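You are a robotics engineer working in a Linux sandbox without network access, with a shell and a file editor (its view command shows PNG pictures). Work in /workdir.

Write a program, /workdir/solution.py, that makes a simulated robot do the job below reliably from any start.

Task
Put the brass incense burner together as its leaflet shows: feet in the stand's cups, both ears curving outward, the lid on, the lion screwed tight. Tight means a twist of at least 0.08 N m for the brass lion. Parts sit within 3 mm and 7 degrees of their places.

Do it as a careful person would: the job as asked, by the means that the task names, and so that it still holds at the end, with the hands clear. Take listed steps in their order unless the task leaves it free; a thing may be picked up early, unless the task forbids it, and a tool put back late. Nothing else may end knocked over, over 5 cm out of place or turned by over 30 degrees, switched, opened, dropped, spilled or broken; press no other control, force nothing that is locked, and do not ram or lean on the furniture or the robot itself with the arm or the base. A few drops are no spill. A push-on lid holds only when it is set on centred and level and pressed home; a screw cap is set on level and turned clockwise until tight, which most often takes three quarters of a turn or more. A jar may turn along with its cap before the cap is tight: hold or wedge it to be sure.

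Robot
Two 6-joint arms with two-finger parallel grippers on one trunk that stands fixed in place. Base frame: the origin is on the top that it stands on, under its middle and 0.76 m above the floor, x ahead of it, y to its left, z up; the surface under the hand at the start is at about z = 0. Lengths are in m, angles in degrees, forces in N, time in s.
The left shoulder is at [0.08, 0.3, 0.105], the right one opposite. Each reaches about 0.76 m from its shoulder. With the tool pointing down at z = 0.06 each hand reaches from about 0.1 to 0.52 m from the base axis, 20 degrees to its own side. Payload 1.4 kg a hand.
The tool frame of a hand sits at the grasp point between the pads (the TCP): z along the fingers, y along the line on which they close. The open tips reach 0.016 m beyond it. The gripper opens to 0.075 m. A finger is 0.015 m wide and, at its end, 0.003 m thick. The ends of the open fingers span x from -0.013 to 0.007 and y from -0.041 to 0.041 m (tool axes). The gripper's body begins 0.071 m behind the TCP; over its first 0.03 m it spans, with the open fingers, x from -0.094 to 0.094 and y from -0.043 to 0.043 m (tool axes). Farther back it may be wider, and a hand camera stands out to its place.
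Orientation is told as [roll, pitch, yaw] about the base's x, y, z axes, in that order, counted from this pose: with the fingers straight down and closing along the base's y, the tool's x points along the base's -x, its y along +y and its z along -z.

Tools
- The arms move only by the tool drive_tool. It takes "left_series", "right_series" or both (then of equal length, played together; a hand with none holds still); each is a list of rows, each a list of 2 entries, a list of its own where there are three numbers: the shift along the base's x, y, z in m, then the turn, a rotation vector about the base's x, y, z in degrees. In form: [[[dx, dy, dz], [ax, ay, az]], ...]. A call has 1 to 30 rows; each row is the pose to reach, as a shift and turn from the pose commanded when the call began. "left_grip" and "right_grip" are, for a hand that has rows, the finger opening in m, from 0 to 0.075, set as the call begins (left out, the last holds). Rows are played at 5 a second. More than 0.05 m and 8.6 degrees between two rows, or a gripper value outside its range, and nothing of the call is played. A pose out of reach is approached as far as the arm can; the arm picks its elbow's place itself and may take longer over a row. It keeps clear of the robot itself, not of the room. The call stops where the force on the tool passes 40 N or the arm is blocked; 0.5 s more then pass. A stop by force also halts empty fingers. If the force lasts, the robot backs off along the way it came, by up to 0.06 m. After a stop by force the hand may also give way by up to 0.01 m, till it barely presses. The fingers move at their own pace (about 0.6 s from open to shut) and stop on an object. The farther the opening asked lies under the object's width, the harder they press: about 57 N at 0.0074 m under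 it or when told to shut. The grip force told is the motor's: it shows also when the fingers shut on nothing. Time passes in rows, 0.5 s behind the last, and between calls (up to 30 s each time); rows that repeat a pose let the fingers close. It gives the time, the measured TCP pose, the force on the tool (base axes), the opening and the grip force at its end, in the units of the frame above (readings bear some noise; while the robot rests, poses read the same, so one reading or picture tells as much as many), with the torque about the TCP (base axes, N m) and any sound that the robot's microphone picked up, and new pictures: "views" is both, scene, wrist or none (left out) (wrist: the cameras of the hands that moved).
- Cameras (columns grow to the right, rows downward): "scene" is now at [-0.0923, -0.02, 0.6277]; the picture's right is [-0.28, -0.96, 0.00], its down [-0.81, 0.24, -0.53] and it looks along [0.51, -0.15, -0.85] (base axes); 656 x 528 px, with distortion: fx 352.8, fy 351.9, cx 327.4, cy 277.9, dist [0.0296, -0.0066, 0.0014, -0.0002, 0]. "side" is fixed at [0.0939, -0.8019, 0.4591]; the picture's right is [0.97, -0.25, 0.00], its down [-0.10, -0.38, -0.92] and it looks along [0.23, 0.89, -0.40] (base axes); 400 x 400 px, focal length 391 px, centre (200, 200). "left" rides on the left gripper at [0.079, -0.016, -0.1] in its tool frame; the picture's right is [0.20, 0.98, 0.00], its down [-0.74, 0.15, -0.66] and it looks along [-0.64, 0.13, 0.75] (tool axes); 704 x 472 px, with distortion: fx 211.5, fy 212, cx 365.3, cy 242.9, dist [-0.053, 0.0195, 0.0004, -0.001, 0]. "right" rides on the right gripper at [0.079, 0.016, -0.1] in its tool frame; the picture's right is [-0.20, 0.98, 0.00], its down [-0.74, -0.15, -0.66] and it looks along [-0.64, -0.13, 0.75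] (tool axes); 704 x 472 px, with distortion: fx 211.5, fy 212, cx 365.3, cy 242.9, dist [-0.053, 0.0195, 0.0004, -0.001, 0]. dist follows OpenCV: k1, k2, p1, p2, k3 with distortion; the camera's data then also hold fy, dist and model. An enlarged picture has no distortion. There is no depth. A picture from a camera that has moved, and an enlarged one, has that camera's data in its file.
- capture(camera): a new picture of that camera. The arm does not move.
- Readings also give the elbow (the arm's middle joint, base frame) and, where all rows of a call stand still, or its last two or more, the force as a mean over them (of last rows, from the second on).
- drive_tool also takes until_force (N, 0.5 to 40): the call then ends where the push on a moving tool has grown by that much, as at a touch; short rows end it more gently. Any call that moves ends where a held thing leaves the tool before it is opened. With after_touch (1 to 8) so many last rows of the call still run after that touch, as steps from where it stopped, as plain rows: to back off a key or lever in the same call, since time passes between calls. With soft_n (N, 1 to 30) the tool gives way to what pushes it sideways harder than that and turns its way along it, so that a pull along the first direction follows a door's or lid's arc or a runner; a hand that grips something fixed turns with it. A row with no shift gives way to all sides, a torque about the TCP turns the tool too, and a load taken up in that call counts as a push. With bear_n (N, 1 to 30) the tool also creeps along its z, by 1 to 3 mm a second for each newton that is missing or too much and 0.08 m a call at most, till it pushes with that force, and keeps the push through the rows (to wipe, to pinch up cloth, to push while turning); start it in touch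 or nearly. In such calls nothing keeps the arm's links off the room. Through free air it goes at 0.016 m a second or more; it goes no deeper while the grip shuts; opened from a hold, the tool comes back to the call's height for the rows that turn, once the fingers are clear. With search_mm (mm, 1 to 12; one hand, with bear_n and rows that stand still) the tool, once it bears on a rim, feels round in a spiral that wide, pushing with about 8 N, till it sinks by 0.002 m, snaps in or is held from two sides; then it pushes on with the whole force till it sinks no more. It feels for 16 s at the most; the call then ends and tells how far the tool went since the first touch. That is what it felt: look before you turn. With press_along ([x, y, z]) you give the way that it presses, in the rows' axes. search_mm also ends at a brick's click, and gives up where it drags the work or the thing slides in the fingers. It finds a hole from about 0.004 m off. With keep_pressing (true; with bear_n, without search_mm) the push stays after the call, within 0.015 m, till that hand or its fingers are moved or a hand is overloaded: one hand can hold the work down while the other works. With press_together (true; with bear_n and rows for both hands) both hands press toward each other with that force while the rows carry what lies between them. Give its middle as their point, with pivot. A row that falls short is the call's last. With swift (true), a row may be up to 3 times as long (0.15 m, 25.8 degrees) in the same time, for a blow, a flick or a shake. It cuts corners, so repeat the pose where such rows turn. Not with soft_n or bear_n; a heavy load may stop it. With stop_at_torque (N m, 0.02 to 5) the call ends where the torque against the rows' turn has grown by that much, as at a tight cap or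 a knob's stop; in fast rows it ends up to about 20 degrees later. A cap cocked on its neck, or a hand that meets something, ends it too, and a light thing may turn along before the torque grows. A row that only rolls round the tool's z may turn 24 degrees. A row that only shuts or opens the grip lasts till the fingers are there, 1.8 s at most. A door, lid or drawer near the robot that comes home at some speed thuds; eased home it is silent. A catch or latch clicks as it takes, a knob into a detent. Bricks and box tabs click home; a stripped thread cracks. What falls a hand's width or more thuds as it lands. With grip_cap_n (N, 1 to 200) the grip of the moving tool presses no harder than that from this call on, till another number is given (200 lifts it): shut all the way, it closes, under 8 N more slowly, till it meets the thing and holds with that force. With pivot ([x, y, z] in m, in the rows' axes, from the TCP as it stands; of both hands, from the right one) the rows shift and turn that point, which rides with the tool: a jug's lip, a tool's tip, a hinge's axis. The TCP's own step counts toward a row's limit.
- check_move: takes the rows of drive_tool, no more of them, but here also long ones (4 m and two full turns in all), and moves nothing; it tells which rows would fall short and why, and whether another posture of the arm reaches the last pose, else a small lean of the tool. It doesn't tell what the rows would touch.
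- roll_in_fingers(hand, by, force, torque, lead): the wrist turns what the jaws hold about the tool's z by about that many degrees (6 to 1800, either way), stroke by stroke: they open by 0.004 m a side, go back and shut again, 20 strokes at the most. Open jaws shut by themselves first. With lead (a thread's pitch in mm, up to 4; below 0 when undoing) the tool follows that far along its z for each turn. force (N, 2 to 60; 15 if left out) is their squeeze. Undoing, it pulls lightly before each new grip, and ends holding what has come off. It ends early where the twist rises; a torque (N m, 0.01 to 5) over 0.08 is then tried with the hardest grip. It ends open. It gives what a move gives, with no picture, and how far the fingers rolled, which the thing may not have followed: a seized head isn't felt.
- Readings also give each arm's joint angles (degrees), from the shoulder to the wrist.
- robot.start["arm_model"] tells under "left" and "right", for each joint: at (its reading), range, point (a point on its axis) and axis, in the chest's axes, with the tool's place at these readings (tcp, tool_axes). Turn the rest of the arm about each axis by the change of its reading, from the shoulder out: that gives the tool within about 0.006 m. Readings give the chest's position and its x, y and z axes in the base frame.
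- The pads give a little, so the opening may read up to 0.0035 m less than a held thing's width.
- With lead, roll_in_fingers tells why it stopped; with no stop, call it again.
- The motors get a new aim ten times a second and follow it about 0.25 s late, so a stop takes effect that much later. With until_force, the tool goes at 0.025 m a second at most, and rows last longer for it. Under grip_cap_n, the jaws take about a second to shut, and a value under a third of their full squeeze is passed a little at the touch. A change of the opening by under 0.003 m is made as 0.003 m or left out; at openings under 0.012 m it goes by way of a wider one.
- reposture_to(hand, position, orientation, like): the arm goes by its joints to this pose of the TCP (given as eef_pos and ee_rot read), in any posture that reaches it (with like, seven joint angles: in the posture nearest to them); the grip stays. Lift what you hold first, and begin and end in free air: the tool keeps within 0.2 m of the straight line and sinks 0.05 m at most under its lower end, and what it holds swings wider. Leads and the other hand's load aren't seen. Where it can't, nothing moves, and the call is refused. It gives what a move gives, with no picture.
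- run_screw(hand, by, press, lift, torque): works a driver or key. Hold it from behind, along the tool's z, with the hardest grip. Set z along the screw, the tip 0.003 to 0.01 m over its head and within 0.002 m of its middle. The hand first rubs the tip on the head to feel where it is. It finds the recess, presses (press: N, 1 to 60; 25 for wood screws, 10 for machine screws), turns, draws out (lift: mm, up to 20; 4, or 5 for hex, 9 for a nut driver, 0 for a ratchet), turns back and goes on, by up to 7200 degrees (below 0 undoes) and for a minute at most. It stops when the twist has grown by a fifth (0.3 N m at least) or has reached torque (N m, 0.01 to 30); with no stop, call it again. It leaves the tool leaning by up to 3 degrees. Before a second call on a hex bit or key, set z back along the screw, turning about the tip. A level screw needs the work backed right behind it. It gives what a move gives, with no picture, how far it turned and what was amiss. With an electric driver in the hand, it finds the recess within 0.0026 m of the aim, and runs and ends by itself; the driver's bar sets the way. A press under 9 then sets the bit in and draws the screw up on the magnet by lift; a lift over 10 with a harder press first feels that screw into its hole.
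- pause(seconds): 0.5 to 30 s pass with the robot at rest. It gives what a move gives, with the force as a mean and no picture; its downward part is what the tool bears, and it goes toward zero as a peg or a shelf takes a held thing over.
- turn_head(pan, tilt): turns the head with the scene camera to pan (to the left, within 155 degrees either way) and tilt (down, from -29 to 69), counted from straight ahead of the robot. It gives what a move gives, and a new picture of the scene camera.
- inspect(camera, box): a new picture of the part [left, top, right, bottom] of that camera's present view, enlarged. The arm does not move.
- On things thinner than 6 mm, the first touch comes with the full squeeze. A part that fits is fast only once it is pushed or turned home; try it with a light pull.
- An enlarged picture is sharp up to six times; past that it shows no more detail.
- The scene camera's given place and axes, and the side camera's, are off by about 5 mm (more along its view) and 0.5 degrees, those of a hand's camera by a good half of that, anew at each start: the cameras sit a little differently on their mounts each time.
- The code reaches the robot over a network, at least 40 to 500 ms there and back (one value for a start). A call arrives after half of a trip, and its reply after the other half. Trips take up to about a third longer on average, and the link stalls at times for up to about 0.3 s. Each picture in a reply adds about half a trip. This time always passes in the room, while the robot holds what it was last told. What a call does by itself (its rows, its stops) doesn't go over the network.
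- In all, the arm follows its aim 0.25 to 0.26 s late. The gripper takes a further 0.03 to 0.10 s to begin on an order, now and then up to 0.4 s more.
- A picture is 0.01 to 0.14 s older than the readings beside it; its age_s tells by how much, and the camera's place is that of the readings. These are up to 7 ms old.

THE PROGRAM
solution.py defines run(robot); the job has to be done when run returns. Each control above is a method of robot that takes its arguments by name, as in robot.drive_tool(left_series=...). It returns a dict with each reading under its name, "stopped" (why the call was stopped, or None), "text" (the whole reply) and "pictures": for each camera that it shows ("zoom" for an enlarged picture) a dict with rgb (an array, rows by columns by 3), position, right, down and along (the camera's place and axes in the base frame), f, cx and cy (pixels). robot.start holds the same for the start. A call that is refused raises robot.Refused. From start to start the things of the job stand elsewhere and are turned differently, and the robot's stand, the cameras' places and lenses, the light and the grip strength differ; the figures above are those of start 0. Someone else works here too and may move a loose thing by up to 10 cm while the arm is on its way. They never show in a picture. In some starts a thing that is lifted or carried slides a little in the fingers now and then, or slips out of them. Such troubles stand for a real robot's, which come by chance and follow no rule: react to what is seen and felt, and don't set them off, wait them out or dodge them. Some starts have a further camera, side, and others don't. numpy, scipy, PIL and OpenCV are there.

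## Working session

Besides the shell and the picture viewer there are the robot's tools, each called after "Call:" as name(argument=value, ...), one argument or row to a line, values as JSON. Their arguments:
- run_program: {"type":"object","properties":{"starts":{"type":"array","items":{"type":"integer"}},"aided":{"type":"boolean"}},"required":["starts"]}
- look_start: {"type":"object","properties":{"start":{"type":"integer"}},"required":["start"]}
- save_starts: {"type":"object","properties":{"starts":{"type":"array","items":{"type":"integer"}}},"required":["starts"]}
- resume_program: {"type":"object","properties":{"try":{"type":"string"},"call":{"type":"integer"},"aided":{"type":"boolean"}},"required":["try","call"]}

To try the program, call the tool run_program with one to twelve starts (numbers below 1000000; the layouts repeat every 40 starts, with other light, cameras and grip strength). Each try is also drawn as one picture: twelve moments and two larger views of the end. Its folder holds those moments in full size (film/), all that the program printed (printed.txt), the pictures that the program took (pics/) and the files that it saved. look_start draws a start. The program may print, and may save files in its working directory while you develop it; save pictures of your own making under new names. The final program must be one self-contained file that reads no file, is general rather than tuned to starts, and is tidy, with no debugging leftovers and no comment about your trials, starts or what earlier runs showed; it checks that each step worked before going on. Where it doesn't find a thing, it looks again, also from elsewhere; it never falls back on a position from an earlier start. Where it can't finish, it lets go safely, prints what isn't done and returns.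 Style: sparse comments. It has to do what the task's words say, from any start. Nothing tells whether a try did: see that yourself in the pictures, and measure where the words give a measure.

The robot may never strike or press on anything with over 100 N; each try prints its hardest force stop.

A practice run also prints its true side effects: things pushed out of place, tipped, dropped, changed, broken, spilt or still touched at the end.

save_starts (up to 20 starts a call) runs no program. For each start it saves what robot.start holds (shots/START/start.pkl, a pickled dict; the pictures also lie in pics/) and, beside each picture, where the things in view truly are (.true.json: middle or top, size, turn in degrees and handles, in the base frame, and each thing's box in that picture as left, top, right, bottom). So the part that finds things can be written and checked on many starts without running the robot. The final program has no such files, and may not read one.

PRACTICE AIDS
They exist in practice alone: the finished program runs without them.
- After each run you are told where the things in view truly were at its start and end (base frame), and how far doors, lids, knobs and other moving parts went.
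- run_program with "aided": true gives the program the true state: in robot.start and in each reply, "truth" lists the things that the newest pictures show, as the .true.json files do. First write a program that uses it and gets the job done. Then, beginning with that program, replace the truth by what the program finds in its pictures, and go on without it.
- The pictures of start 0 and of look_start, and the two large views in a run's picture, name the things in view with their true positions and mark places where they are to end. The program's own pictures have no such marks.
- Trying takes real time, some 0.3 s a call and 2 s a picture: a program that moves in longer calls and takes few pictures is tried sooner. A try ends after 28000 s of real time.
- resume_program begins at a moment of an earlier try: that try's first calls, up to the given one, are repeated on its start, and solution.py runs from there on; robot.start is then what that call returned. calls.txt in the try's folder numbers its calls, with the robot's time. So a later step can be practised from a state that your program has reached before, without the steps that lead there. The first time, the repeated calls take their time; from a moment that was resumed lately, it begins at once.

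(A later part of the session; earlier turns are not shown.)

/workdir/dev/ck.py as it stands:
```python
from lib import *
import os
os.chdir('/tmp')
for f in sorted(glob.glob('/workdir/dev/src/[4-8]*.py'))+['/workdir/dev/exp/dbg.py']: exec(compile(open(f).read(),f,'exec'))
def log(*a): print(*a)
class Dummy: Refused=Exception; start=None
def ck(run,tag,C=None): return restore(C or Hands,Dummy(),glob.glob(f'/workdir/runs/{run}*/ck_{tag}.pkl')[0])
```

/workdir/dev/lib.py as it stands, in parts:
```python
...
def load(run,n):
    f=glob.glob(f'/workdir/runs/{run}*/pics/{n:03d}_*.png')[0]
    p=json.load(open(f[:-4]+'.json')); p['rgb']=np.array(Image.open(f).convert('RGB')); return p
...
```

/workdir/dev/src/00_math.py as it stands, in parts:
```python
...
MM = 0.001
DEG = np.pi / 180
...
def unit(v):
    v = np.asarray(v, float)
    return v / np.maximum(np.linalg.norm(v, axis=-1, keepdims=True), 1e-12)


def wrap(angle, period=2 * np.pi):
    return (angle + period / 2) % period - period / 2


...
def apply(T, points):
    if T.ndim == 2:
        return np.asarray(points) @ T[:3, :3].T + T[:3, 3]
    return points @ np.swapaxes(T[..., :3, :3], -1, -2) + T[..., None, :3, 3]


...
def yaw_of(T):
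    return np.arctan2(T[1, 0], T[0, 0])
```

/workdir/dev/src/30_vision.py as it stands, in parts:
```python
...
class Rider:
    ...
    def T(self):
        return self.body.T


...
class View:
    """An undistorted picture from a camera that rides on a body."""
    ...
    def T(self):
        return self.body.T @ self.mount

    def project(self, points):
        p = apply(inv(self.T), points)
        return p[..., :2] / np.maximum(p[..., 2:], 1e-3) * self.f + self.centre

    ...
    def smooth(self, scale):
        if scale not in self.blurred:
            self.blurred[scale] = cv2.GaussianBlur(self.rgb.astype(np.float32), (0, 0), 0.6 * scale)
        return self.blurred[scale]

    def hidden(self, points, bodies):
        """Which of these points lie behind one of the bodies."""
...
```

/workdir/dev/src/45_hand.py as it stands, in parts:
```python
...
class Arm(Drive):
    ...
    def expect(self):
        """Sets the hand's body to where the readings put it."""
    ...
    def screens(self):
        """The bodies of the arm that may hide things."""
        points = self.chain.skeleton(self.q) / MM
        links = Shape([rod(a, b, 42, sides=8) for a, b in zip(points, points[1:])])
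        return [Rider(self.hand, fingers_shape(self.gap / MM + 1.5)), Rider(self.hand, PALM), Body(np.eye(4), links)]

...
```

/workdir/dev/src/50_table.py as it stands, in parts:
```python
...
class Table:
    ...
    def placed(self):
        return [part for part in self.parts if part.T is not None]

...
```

Call:
run_program(
  starts=[16,17,19,21,24,25,26,27,29],
  aided=true,
)

```text
start 16: the program ran to its end; ended at 54 s after 26 calls; force stops 0; side effects: none; picture: runs/023_start16/film.png
truly, at the start (base frame, m): burner stand middle [0.332, 0.035, 0.017], turned -45.0 degrees; burner bowl middle [0.34, -0.181, 0.052], turned -38.0 degrees; burner lid middle [0.308, 0.181, 0.025], turned -42.0 degrees; burner ear middle [0.225, -0.011, 0.012], turned -17.0 degrees; burner ear middle [0.514, -0.103, 0.053], turned 65.0 degrees; brass lion middle [0.18, 0.058, 0.01], turned 100.0 degrees; burner leaflet middle [0.524, 0.184, 0.133], turned -45.0 degrees; wooden ear block middle [0.476, -0.102, 0.014], turned -25.0 degrees; sweets box leaflet middle [0.637, 0.397, 0.133], turned 135.0 degrees; dining chair middle [0.526, -0.242, -0.342], turned -132.0 degrees
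truly, at the end (base frame, m): burner stand middle [0.332, 0.035, 0.017], turned -45.0 degrees; burner bowl middle [0.34, -0.181, 0.052], turned -38.0 degrees; burner lid middle [0.308, 0.181, 0.025], turned -42.0 degrees; burner ear middle [0.225, -0.011, 0.012], turned -17.0 degrees; burner ear middle [0.514, -0.103, 0.053], turned 65.0 degrees; brass lion middle [0.18, 0.058, 0.01], turned 100.0 degrees

start 17: the program ran to its end; ended at 49 s after 26 calls; force stops 0; side effects: none; picture: runs/023_start17/film.png
truly, at the start (base frame, m): burner stand middle [0.332, 0.035, 0.017], turned -45.0 degrees; burner bowl middle [0.312, -0.179, 0.052], turned -64.0 degrees; burner lid middle [0.23, 0.147, 0.025], turned 93.0 degrees; burner ear middle [0.508, -0.021, 0.053], turned 39.0 degrees; burner ear middle [0.552, -0.075, 0.053], turned 39.0 degrees; brass lion middle [0.187, 0.03, 0.01], turned 100.0 degrees; burner leaflet middle [0.525, 0.186, 0.133], turned -46.0 degrees; wooden ear block middle [0.518, -0.057, 0.014], turned -51.0 degrees; sweets box leaflet middle [0.637, 0.397, 0.133], turned 135.0 degrees; dining chair middle [0.526, -0.242, -0.342], turned -132.0 degrees
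truly, at the end (base frame, m): burner stand middle [0.332, 0.035, 0.017], turned -45.0 degrees; burner bowl middle [0.312, -0.179, 0.052], turned -64.0 degrees; burner lid middle [0.23, 0.147, 0.025], turned 93.0 degrees; burner ear middle [0.508, -0.021, 0.053], turned 39.0 degrees; burner ear middle [0.552, -0.075, 0.053], turned 39.0 degrees; brass lion middle [0.187, 0.03, 0.01], turned 100.0 degrees

start 19: the program ran to its end; ended at 44 s after 26 calls; force stops 0; side effects: none; picture: runs/023_start19/film.png
truly, at the start (base frame, m): burner stand middle [0.332, 0.035, 0.017], turned -45.0 degrees; burner bowl middle [0.414, -0.16, 0.052], turned -33.0 degrees; burner lid middle [0.292, 0.176, 0.025], turned -29.0 degrees; burner ear middle [0.224, 0.137, 0.012], turned -80.0 degrees; burner ear middle [0.544, -0.076, 0.053], turned 26.0 degrees; brass lion middle [0.184, -0.036, 0.01], turned -67.0 degrees; burner leaflet middle [0.522, 0.183, 0.133], turned -45.0 degrees; wooden ear block middle [0.516, -0.051, 0.014], turned -64.0 degrees; sweets box leaflet middle [0.637, 0.397, 0.133], turned 135.0 degrees; dining chair middle [0.526, -0.242, -0.342], turned -132.0 degrees
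truly, at the end (base frame, m): burner stand middle [0.332, 0.035, 0.017], turned -45.0 degrees; burner bowl middle [0.414, -0.16, 0.052], turned -33.0 degrees; burner lid middle [0.292, 0.176, 0.025], turned -29.0 degrees; burner ear middle [0.224, 0.137, 0.012], turned -80.0 degrees; burner ear middle [0.544, -0.076, 0.053], turned 26.0 degrees; brass lion middle [0.184, -0.036, 0.01], turned -67.0 degrees

start 21: the program ran to its end; ended at 45 s after 26 calls; force stops 0; side effects: none; picture: runs/023_start21/film.png
truly, at the start (base frame, m): burner stand middle [0.297, 0.071, 0.017], turned -45.0 degrees; burner bowl middle [0.357, -0.134, 0.052], turned -39.0 degrees; burner lid middle [0.244, 0.225, 0.025], turned -35.0 degrees; burner ear middle [0.18, 0.14, 0.012], turned -83.0 degrees; burner ear middle [0.528, -0.042, 0.053], turned 46.0 degrees; brass lion middle [0.15, 0.021, 0.01], turned -176.0 degrees; burner leaflet middle [0.487, 0.218, 0.133], turned -45.0 degrees; wooden ear block middle [0.492, -0.029, 0.014], turned -44.0 degrees; sweets box leaflet middle [0.602, 0.432, 0.133], turned 135.0 degrees; dining chair middle [0.491, -0.207, -0.342], turned -132.0 degrees
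truly, at the end (base frame, m): burner stand middle [0.297, 0.071, 0.017], turned -45.0 degrees; burner bowl middle [0.357, -0.134, 0.052], turned -39.0 degrees; burner lid middle [0.244, 0.225, 0.025], turned -35.0 degrees; burner ear middle [0.18, 0.14, 0.012], turned -83.0 degrees; burner ear middle [0.528, -0.042, 0.053], turned 46.0 degrees; brass lion middle [0.15, 0.021, 0.01], turned -176.0 degrees; burner leaflet middle [0.487, 0.218, 0.133], turned -45.0 degrees

start 24: the program ran to its end; ended at 50 s after 26 calls; force stops 0; side effects: none; picture: runs/023_start24/film.png
truly, at the start (base frame, m): burner stand middle [0.199, 0.052, 0.017], turned -139.0 degrees; burner bowl middle [0.38, -0.153, 0.052], turned -76.0 degrees; burner lid middle [0.273, 0.199, 0.025], turned -60.0 degrees; burner ear middle [0.457, 0.023, 0.053], turned 32.0 degrees; burner ear middle [0.33, 0.039, 0.012], turned 112.0 degrees; brass lion middle [0.111, -0.077, 0.01], turned -117.0 degrees; burner leaflet middle [0.522, 0.183, 0.133], turned -45.0 degrees; wooden ear block middle [0.463, -0.015, 0.014], turned -58.0 degrees; sweets box leaflet middle [0.637, 0.397, 0.133], turned 135.0 degrees; dining chair middle [0.526, -0.242, -0.342], turned -132.0 degrees
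truly, at the end (base frame, m): burner stand middle [0.199, 0.052, 0.017], turned -139.0 degrees; burner bowl middle [0.38, -0.153, 0.052], turned -76.0 degrees; burner lid middle [0.273, 0.199, 0.025], turned -60.0 degrees; burner ear middle [0.457, 0.023, 0.053], turned 32.0 degrees; burner ear middle [0.33, 0.039, 0.012], turned 112.0 degrees; brass lion middle [0.111, -0.077, 0.01], turned -117.0 degrees

start 25: the program ran to its end; ended at 54 s after 26 calls; force stops 0; side effects: none; picture: runs/023_start25/film.png
truly, at the start (base frame, m): burner stand middle [0.328, 0.047, 0.017], turned -48.0 degrees; burner bowl middle [0.405, -0.126, 0.052], turned -15.0 degrees; burner lid middle [0.267, 0.184, 0.025], turned 148.0 degrees; burner ear middle [0.223, -0.036, 0.012], turned 147.0 degrees; burner ear middle [0.564, -0.072, 0.053], turned 39.0 degrees; brass lion middle [0.185, -0.125, 0.01], turned -21.0 degrees; burner leaflet middle [0.522, 0.183, 0.133], turned -45.0 degrees; wooden ear block middle [0.53, -0.055, 0.014], turned -51.0 degrees; sweets box leaflet middle [0.637, 0.397, 0.133], turned 135.0 degrees; dining chair middle [0.526, -0.242, -0.342], turned -132.0 degrees
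truly, at the end (base frame, m): burner stand middle [0.328, 0.047, 0.017], turned -48.0 degrees; burner bowl middle [0.405, -0.126, 0.052], turned -15.0 degrees; burner lid middle [0.267, 0.184, 0.025], turned 148.0 degrees; burner ear middle [0.223, -0.036, 0.012], turned 147.0 degrees; burner ear middle [0.564, -0.072, 0.053], turned 39.0 degrees; brass lion middle [0.185, -0.125, 0.01], turned -21.0 degrees

start 26: the program ran to its end; ended at 55 s after 26 calls; force stops 0; side effects: none; picture: runs/023_start26/film.png
truly, at the start (base frame, m): burner stand middle [0.332, 0.035, 0.017], turned -45.0 degrees; burner bowl middle [0.261, -0.154, 0.052], turned -39.0 degrees; burner lid middle [0.273, 0.173, 0.025], turned -94.0 degrees; burner ear middle [0.379, 0.139, 0.02], turned -158.0 degrees; burner ear middle [0.475, -0.16, 0.053], turned 22.0 degrees; brass lion middle [0.227, -0.024, 0.01], turned 60.0 degrees; wooden ear block middle [0.448, -0.133, 0.014], turned -68.0 degrees; burner leaflet middle [0.523, 0.183, 0.133], turned -45.0 degrees; sweets box leaflet middle [0.637, 0.397, 0.133], turned 135.0 degrees; dining chair middle [0.526, -0.242, -0.342], turned -132.0 degrees
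truly, at the end (base frame, m): burner stand middle [0.332, 0.035, 0.017], turned -45.0 degrees; burner bowl middle [0.261, -0.154, 0.052], turned -39.0 degrees; burner lid middle [0.273, 0.173, 0.025], turned -94.0 degrees; burner ear middle [0.379, 0.139, 0.02], turned -158.0 degrees; burner ear middle [0.475, -0.16, 0.053], turned 22.0 degrees; brass lion middle [0.227, -0.024, 0.01], turned 60.0 degrees

start 27: the program ran to its end; ended at 45 s after 26 calls; force stops 0; side effects: none; picture: runs/023_start27/film.png
truly, at the start (base frame, m): burner stand middle [0.342, 0.075, 0.017], turned -51.0 degrees; burner bowl middle [0.45, -0.154, 0.052], turned -27.0 degrees; burner lid middle [0.233, 0.16, 0.025], turned -150.0 degrees; burner ear middle [0.493, 0.0, 0.053], turned 55.0 degrees; burner ear middle [0.55, -0.04, 0.053], turned 55.0 degrees; brass lion middle [0.248, -0.061, 0.01], turned -130.0 degrees; burner leaflet middle [0.522, 0.183, 0.133], turned -45.0 degrees; wooden ear block middle [0.513, -0.032, 0.014], turned -35.0 degrees; sweets box leaflet middle [0.637, 0.397, 0.133], turned 135.0 degrees; dining chair middle [0.526, -0.242, -0.342], turned -132.0 degrees
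truly, at the end (base frame, m): burner stand middle [0.342, 0.075, 0.017], turned -51.0 degrees; burner bowl middle [0.45, -0.154, 0.052], turned -27.0 degrees; burner lid middle [0.233, 0.16, 0.025], turned -150.0 degrees; burner ear middle [0.493, 0.0, 0.053], turned 55.0 degrees; burner ear middle [0.55, -0.04, 0.053], turned 55.0 degrees; brass lion middle [0.248, -0.061, 0.01], turned -130.0 degrees

start 29: the program ran to its end; ended at 50 s after 26 calls; force stops 0; side effects: none; picture: runs/023_start29/film.png
truly, at the start (base frame, m): burner stand middle [0.28, 0.032, 0.017], turned 137.0 degrees; burner bowl middle [0.312, -0.189, 0.052], turned -65.0 degrees; burner lid middle [0.305, 0.172, 0.025], turned -46.0 degrees; burner ear middle [0.34, 0.127, 0.012], turned 62.0 degrees; burner ear middle [0.487, -0.116, 0.053], turned 43.0 degrees; brass lion middle [0.213, -0.072, 0.01], turned 146.0 degrees; wooden ear block middle [0.452, -0.101, 0.014], turned -47.0 degrees; burner leaflet middle [0.524, 0.185, 0.133], turned -45.0 degrees; sweets box leaflet middle [0.637, 0.397, 0.133], turned 135.0 degrees; dining chair middle [0.526, -0.242, -0.342], turned -132.0 degrees
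truly, at the end (base frame, m): burner stand middle [0.28, 0.032, 0.017], turned 137.0 degrees; burner bowl middle [0.312, -0.189, 0.052], turned -65.0 degrees; burner lid middle [0.305, 0.172, 0.025], turned -46.0 degrees; burner ear middle [0.34, 0.127, 0.012], turned 62.0 degrees; burner ear middle [0.487, -0.116, 0.053], turned 43.0 degrees; brass lion middle [0.213, -0.072, 0.01], turned 146.0 degrees
```

```bash
cd /workdir; for d in runs/023*; do echo $d; grep -E 'OFF|MISSING|FAIL|x2|x3' $d/log.txt | cut -c1-200; done; grep -h overview runs/02[23]*/log.txt | grep -c '?'; grep -h overview runs/022_start12/log.txt runs/022_start3/log.txt
```

```text
runs/023_start16
  12   MISSING block 0
  12   OFF ear True 0.009057400995964245
runs/023_start17
  11   OFF stand True 0.008137610280647231
  11   MISSING block 0
  11   OFF ear True 0.01045058808745126
  11   OFF ear True 0.01037268454171138
runs/023_start19
  11   OFF stand True 0.01238318443333557
  11   OFF bowl True 0.013199164705686557
  11   OFF lid True 0.011068328633076763
  11   MISSING block 0
  11   OFF ear True 0.01592321178464404
  11   OFF ear True 0.01079636163480928
  11   OFF lion True 0.012176584295845911
runs/023_start21
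  11   MISSING block 0
runs/023_start24
  11   OFF bowl True 0.008024961485852414
  11   MISSING block 0
  11   OFF lion True 0.009013581347235839
  27  look 2 l ok x2 stand:0.75/0.75 bowl:0.63/0.72 lid:0.72/0.85 hand [-0.   5.3 -2.6  0.8  0.4 -0.1] subj [ 0.1  0.1 -0.1 -0. ] 0.5s
runs/023_start25
  11   MISSING block 0
  47  look 4 r ok x2 stand:0.81/0.77 bowl:0.71/0.70 lid:0.85/0.85 hand [ 4.4  5.9  3.5  1.  -0.4  0.1] subj [ 0.  -0.  -0.1 -0. ] 0.6s
runs/023_start26
  12   MISSING block 0
runs/023_start27
  11   MISSING block 0
runs/023_start29
  11   MISSING block 0
0
  11 overview 5.0s stand [302.1  72.7  17.2] d[  0.  -0. -10.] bowl [390.2 -75.2  52.1] d[ -0.  -0. -10.] lid [231.9 231.9  24.9] d[  0.   0. -10.] block [470.4  13.1  13.9] d[  0.   0. -10.] ear [505.1  -5.7  52.4] d[  0.  -0. -10.] ear [254.9 -19.6  12.5] d[ -0. -10.  -1.] lion [154.9 134.7  11.3] d[-10.   2.   1.]
  11 overview 5.5s stand [348.1  -9.   17.2] d[  0.   0. -10.] bowl [ 415.4 -196.9   52.1] d[ -0.  -0. -10.] lid [237.7  69.8  25. ] d[  0.  -0. -10.] block [ 507.5 -116.9   13.9] d[ -0.   0. -10.] ear [ 545.6 -128.1   52.4] d[  0.  -0. -10.] ear [490.4 -84.3  52.6] d[  0.  -0. -10.] lion [158.9 -53.2  10.2] d[-10.   2.   2.]
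```

```bash
cd /workdir/dev && ls ../runs/021_start23/pics ../runs/020_start23/pics | head -70 | tr '\n' ' '; cat > t30.py <<'EOF'
from ck import *
def phase(v,lid,r,z,blockers):
    a=np.arange(0,360,2)*DEG; P=apply(lid.T,np.c_[r*np.cos(a),r*np.sin(a),0*a+z]*MM)
    n=np.c_[np.cos(a)*.66,np.sin(a)*.66,0*a+.75]@lid.T[:3,:3].T
    face=(unit(v.T[:3,3]-P)*n).sum(1); ok=(face>.25)&~v.hidden(P+n*1.5*MM,blockers)
    b=np.log(cv2.remap(v.smooth(2).max(2),v.project(P)[None].astype(np.float32),None,cv2.INTER_LINEAR)[0]+8)
    d=np.clip(np.minimum(np.roll(b,4),np.roll(b,-4))-b,0,.5)
    s=(d*ok*np.exp(12j*(a+yaw_of(lid.T)))).sum()
    return abs(s)/max(ok.sum(),1),np.angle(s)/12/DEG,ok.sum()
for run,tag,n,tr in (('021','p0',507,-34),('021','p6',531,-164),('021','p20',545,152),('020','s0',333,-15),('020','s3',383,-19),('020','s6',438,-173)):
    c=ck(run,tag,Screwing); arm=c.arms[0]
    for a in c.arms: a.expect()
    fs=sorted(glob.glob(f'/workdir/runs/{run}*/pics/*_zoom.png')); ns=[int(f.split('/')[-1][:3]) for f in fs]; ns=[k for k in ns if k<=n][-2:]
    vs=[View(load(run,ns[0]),arm.hand,arm.camera.mount),View(load(run,ns[1]),c.head)]
    print(tag,ns,'truth',wrap(tr,30))
    for r,z in ((24.5,22.1),(23,23.5),(22,24.4),(21,25.1),(20,25.6)):
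        print('   ',r,z,[tuple(np.round(phase(v,c.lid,r,z,[*c.placed(),*c.screens()]),2).tolist()) for v in vs])
EOF
python3 t30.py
```

```text
../runs/020_start23/pics: 356_zoom.json 356_zoom.png 359_zoom.json 359_zoom.png 360_zoom.json 360_zoom.png 368_scene.json 368_scene.png 370_scene.json 370_scene.png 372_scene.json 372_scene.png 374_scene.json 374_scene.png 376_zoom.json 376_zoom.png 377_zoom.json 377_zoom.png 379_zoom.json 379_zoom.png 380_zoom.json 380_zoom.png 387_scene.json 387_scene.png 389_scene.json 389_scene.png 391_zoom.json 391_zoom.png 392_zoom.json 392_zoom.png 395_zoom.json 395_zoom.png 396_zoom.json 396_zoom.png 403_scene.json 403_scene.png 405_scene.json 405_scene.png 407_scene.json 407_scene.png 409_scene.json 409_scene.png 411_zoom.json 411_zoom.png 412_zoom.json 412_zoom.png 414_zoom.json 414_zoom.png 415_zoom.json 415_zoom.png 422_scene.json 422_scene.png 424_scene.json 424_scene.png 426_zoom.json 426_zoom.png 427_zoom.json 427_zoom.png 430_zoom.json 430_zoom.png 431_zoom.json 431_zoom.png 438_scene.json 438_scene.png 440_scene.json 440_scene.png 442_scene.json 442_scene.png 444_scene.json Traceback (most recent call last):
  File "/workdir/dev/t30.py", line 14, in <module>
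    vs=[View(load(run,ns[0]),arm.hand,arm.camera.mount),View(load(run,ns[1]),c.head)]
                      ~~^^^
IndexError: list index out of range
```

```bash
cd /workdir/dev && ls ../runs/021_start23/pics | grep png | tr '\n' ' '; echo; ls ../runs/020_start23/pics | grep png | tr '\n' ' '; grep -n inspect ../runs/021_start23/calls.txt | tail -12
```

```text
541_zoom.png 544_zoom.png 545_zoom.png 547_scene.png 550_scene.png 553_scene.png 556_scene.png 559_zoom.png 560_zoom.png 563_zoom.png 564_zoom.png 571_scene.png 574_scene.png 577_scene.png 580_scene.png 583_zoom.png 584_zoom.png 586_zoom.png 587_zoom.png 594_scene.png 597_zoom.png 598_zoom.png 
356_zoom.png 359_zoom.png 360_zoom.png 368_scene.png 370_scene.png 372_scene.png 374_scene.png 376_zoom.png 377_zoom.png 379_zoom.png 380_zoom.png 387_scene.png 389_scene.png 391_zoom.png 392_zoom.png 395_zoom.png 396_zoom.png 403_scene.png 405_scene.png 407_scene.png 409_scene.png 411_zoom.png 412_zoom.png 414_zoom.png 415_zoom.png 422_scene.png 424_scene.png 426_zoom.png 427_zoom.png 430_zoom.png 431_zoom.png 438_scene.png 440_scene.png 442_scene.png 444_scene.png 446_zoom.png 447_zoom.png 449_zoom.png 450_zoom.png 457_scene.png 459_scene.png 461_zoom.png 462_zoom.png 465_zoom.png 466_zoom.png 473_scene.png 475_scene.png 477_scene.png 479_scene.png 481_zoom.png 482_zoom.png 484_zoom.png 485_zoom.png 492_scene.png 494_scene.png 496_zoom.png 497_zoom.png 500_zoom.png 501_zoom.png 508_scene.png 510_scene.png 512_scene.png 514_scene.png 516_zoom.png 517_zoom.png 519_zoom.png 520_zoom.png 527_scene.png 529_scene.png 531_zoom.png 532_zoom.png 533_scene.png 491:491 822.3 s inspect
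492:492 822.4 s inspect
506:506 845.0 s inspect
507:507 845.1 s inspect
510:510 854.8 s inspect
511:511 854.9 s inspect
530:530 886.2 s inspect
531:531 886.3 s inspect
533:533 890.6 s inspect
534:534 890.7 s inspect
544:544 906.0 s inspect
545:545 906.1 s inspect
```

```bash
cd /workdir/dev && sed -i "s/ns=\[k for k in ns if k<=n\]/ns=[k for k in ns if k<=n+(53 if run=='021' else 44)]/" t30.py && python3 t30.py
```

```text
p0 [559, 560] truth -4.0
    24.5 22.1 [(0.05, -4.74, 89.0), (0.07, -3.62, 121.0)]
    23 23.5 [(0.05, -4.61, 89.0), (0.06, -4.02, 120.0)]
    22 24.4 [(0.06, -4.31, 89.0), (0.06, -4.02, 121.0)]
    21 25.1 [(0.03, -4.68, 89.0), (0.04, -4.13, 122.0)]
    20 25.6 [(0.0, 11.33, 89.0), (0.0, -3.37, 127.0)]
p6 [583, 584] truth -14.0
    24.5 22.1 [(0.07, -14.01, 88.0), (0.08, -13.86, 113.0)]
    23 23.5 [(0.06, -14.71, 88.0), (0.07, -13.67, 109.0)]
    22 24.4 [(0.08, -14.21, 89.0), (0.07, -13.75, 107.0)]
    21 25.1 [(0.04, -13.54, 89.0), (0.03, -14.2, 108.0)]
    20 25.6 [(0.0, 14.8, 89.0), (0.0, -5.81, 109.0)]
p20 [597, 598] truth 2.0
    24.5 22.1 [(0.06, 0.59, 89.0), (0.07, 2.27, 118.0)]
    23 23.5 [(0.05, 0.89, 89.0), (0.06, 2.04, 115.0)]
    22 24.4 [(0.06, 0.76, 89.0), (0.06, 2.04, 115.0)]
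    21 25.1 [(0.02, 1.01, 89.0), (0.04, 1.71, 114.0)]
    20 25.6 [(0.0, 10.99, 89.0), (0.0, 0.22, 117.0)]
s0 [376, 377] truth -15.0
    24.5 22.1 [(0.07, 13.49, 89.0), (0.07, -14.79, 118.0)]
    23 23.5 [(0.06, 13.53, 89.0), (0.05, -14.9, 116.0)]
    22 24.4 [(0.07, 13.68, 89.0), (0.06, 14.83, 116.0)]
    21 25.1 [(0.04, 14.09, 89.0), (0.03, 14.67, 116.0)]
    20 25.6 [(0.0, 7.59, 89.0), (0.0, -7.35, 120.0)]
s3 [426, 427] truth 11.0
    24.5 22.1 [(0.07, 9.96, 89.0), (0.08, 11.52, 120.0)]
    23 23.5 [(0.06, 10.27, 89.0), (0.06, 11.2, 118.0)]
    22 24.4 [(0.07, 10.43, 89.0), (0.06, 11.23, 118.0)]
    21 25.1 [(0.03, 11.13, 89.0), (0.03, 11.11, 119.0)]
    20 25.6 [(0.0, 11.94, 89.0), (0.0, 7.89, 122.0)]
s6 [481, 482] truth 7.0
    24.5 22.1 [(0.07, 6.86, 89.0), (0.07, 7.88, 112.0)]
    23 23.5 [(0.05, 7.12, 89.0), (0.05, 7.71, 109.0)]
    22 24.4 [(0.07, 7.24, 89.0), (0.06, 7.65, 110.0)]
    21 25.1 [(0.02, 7.75, 89.0), (0.04, 7.33, 111.0)]
    20 25.6 [(0.01, -8.92, 89.0), (0.0, 0.98, 112.0)]
```

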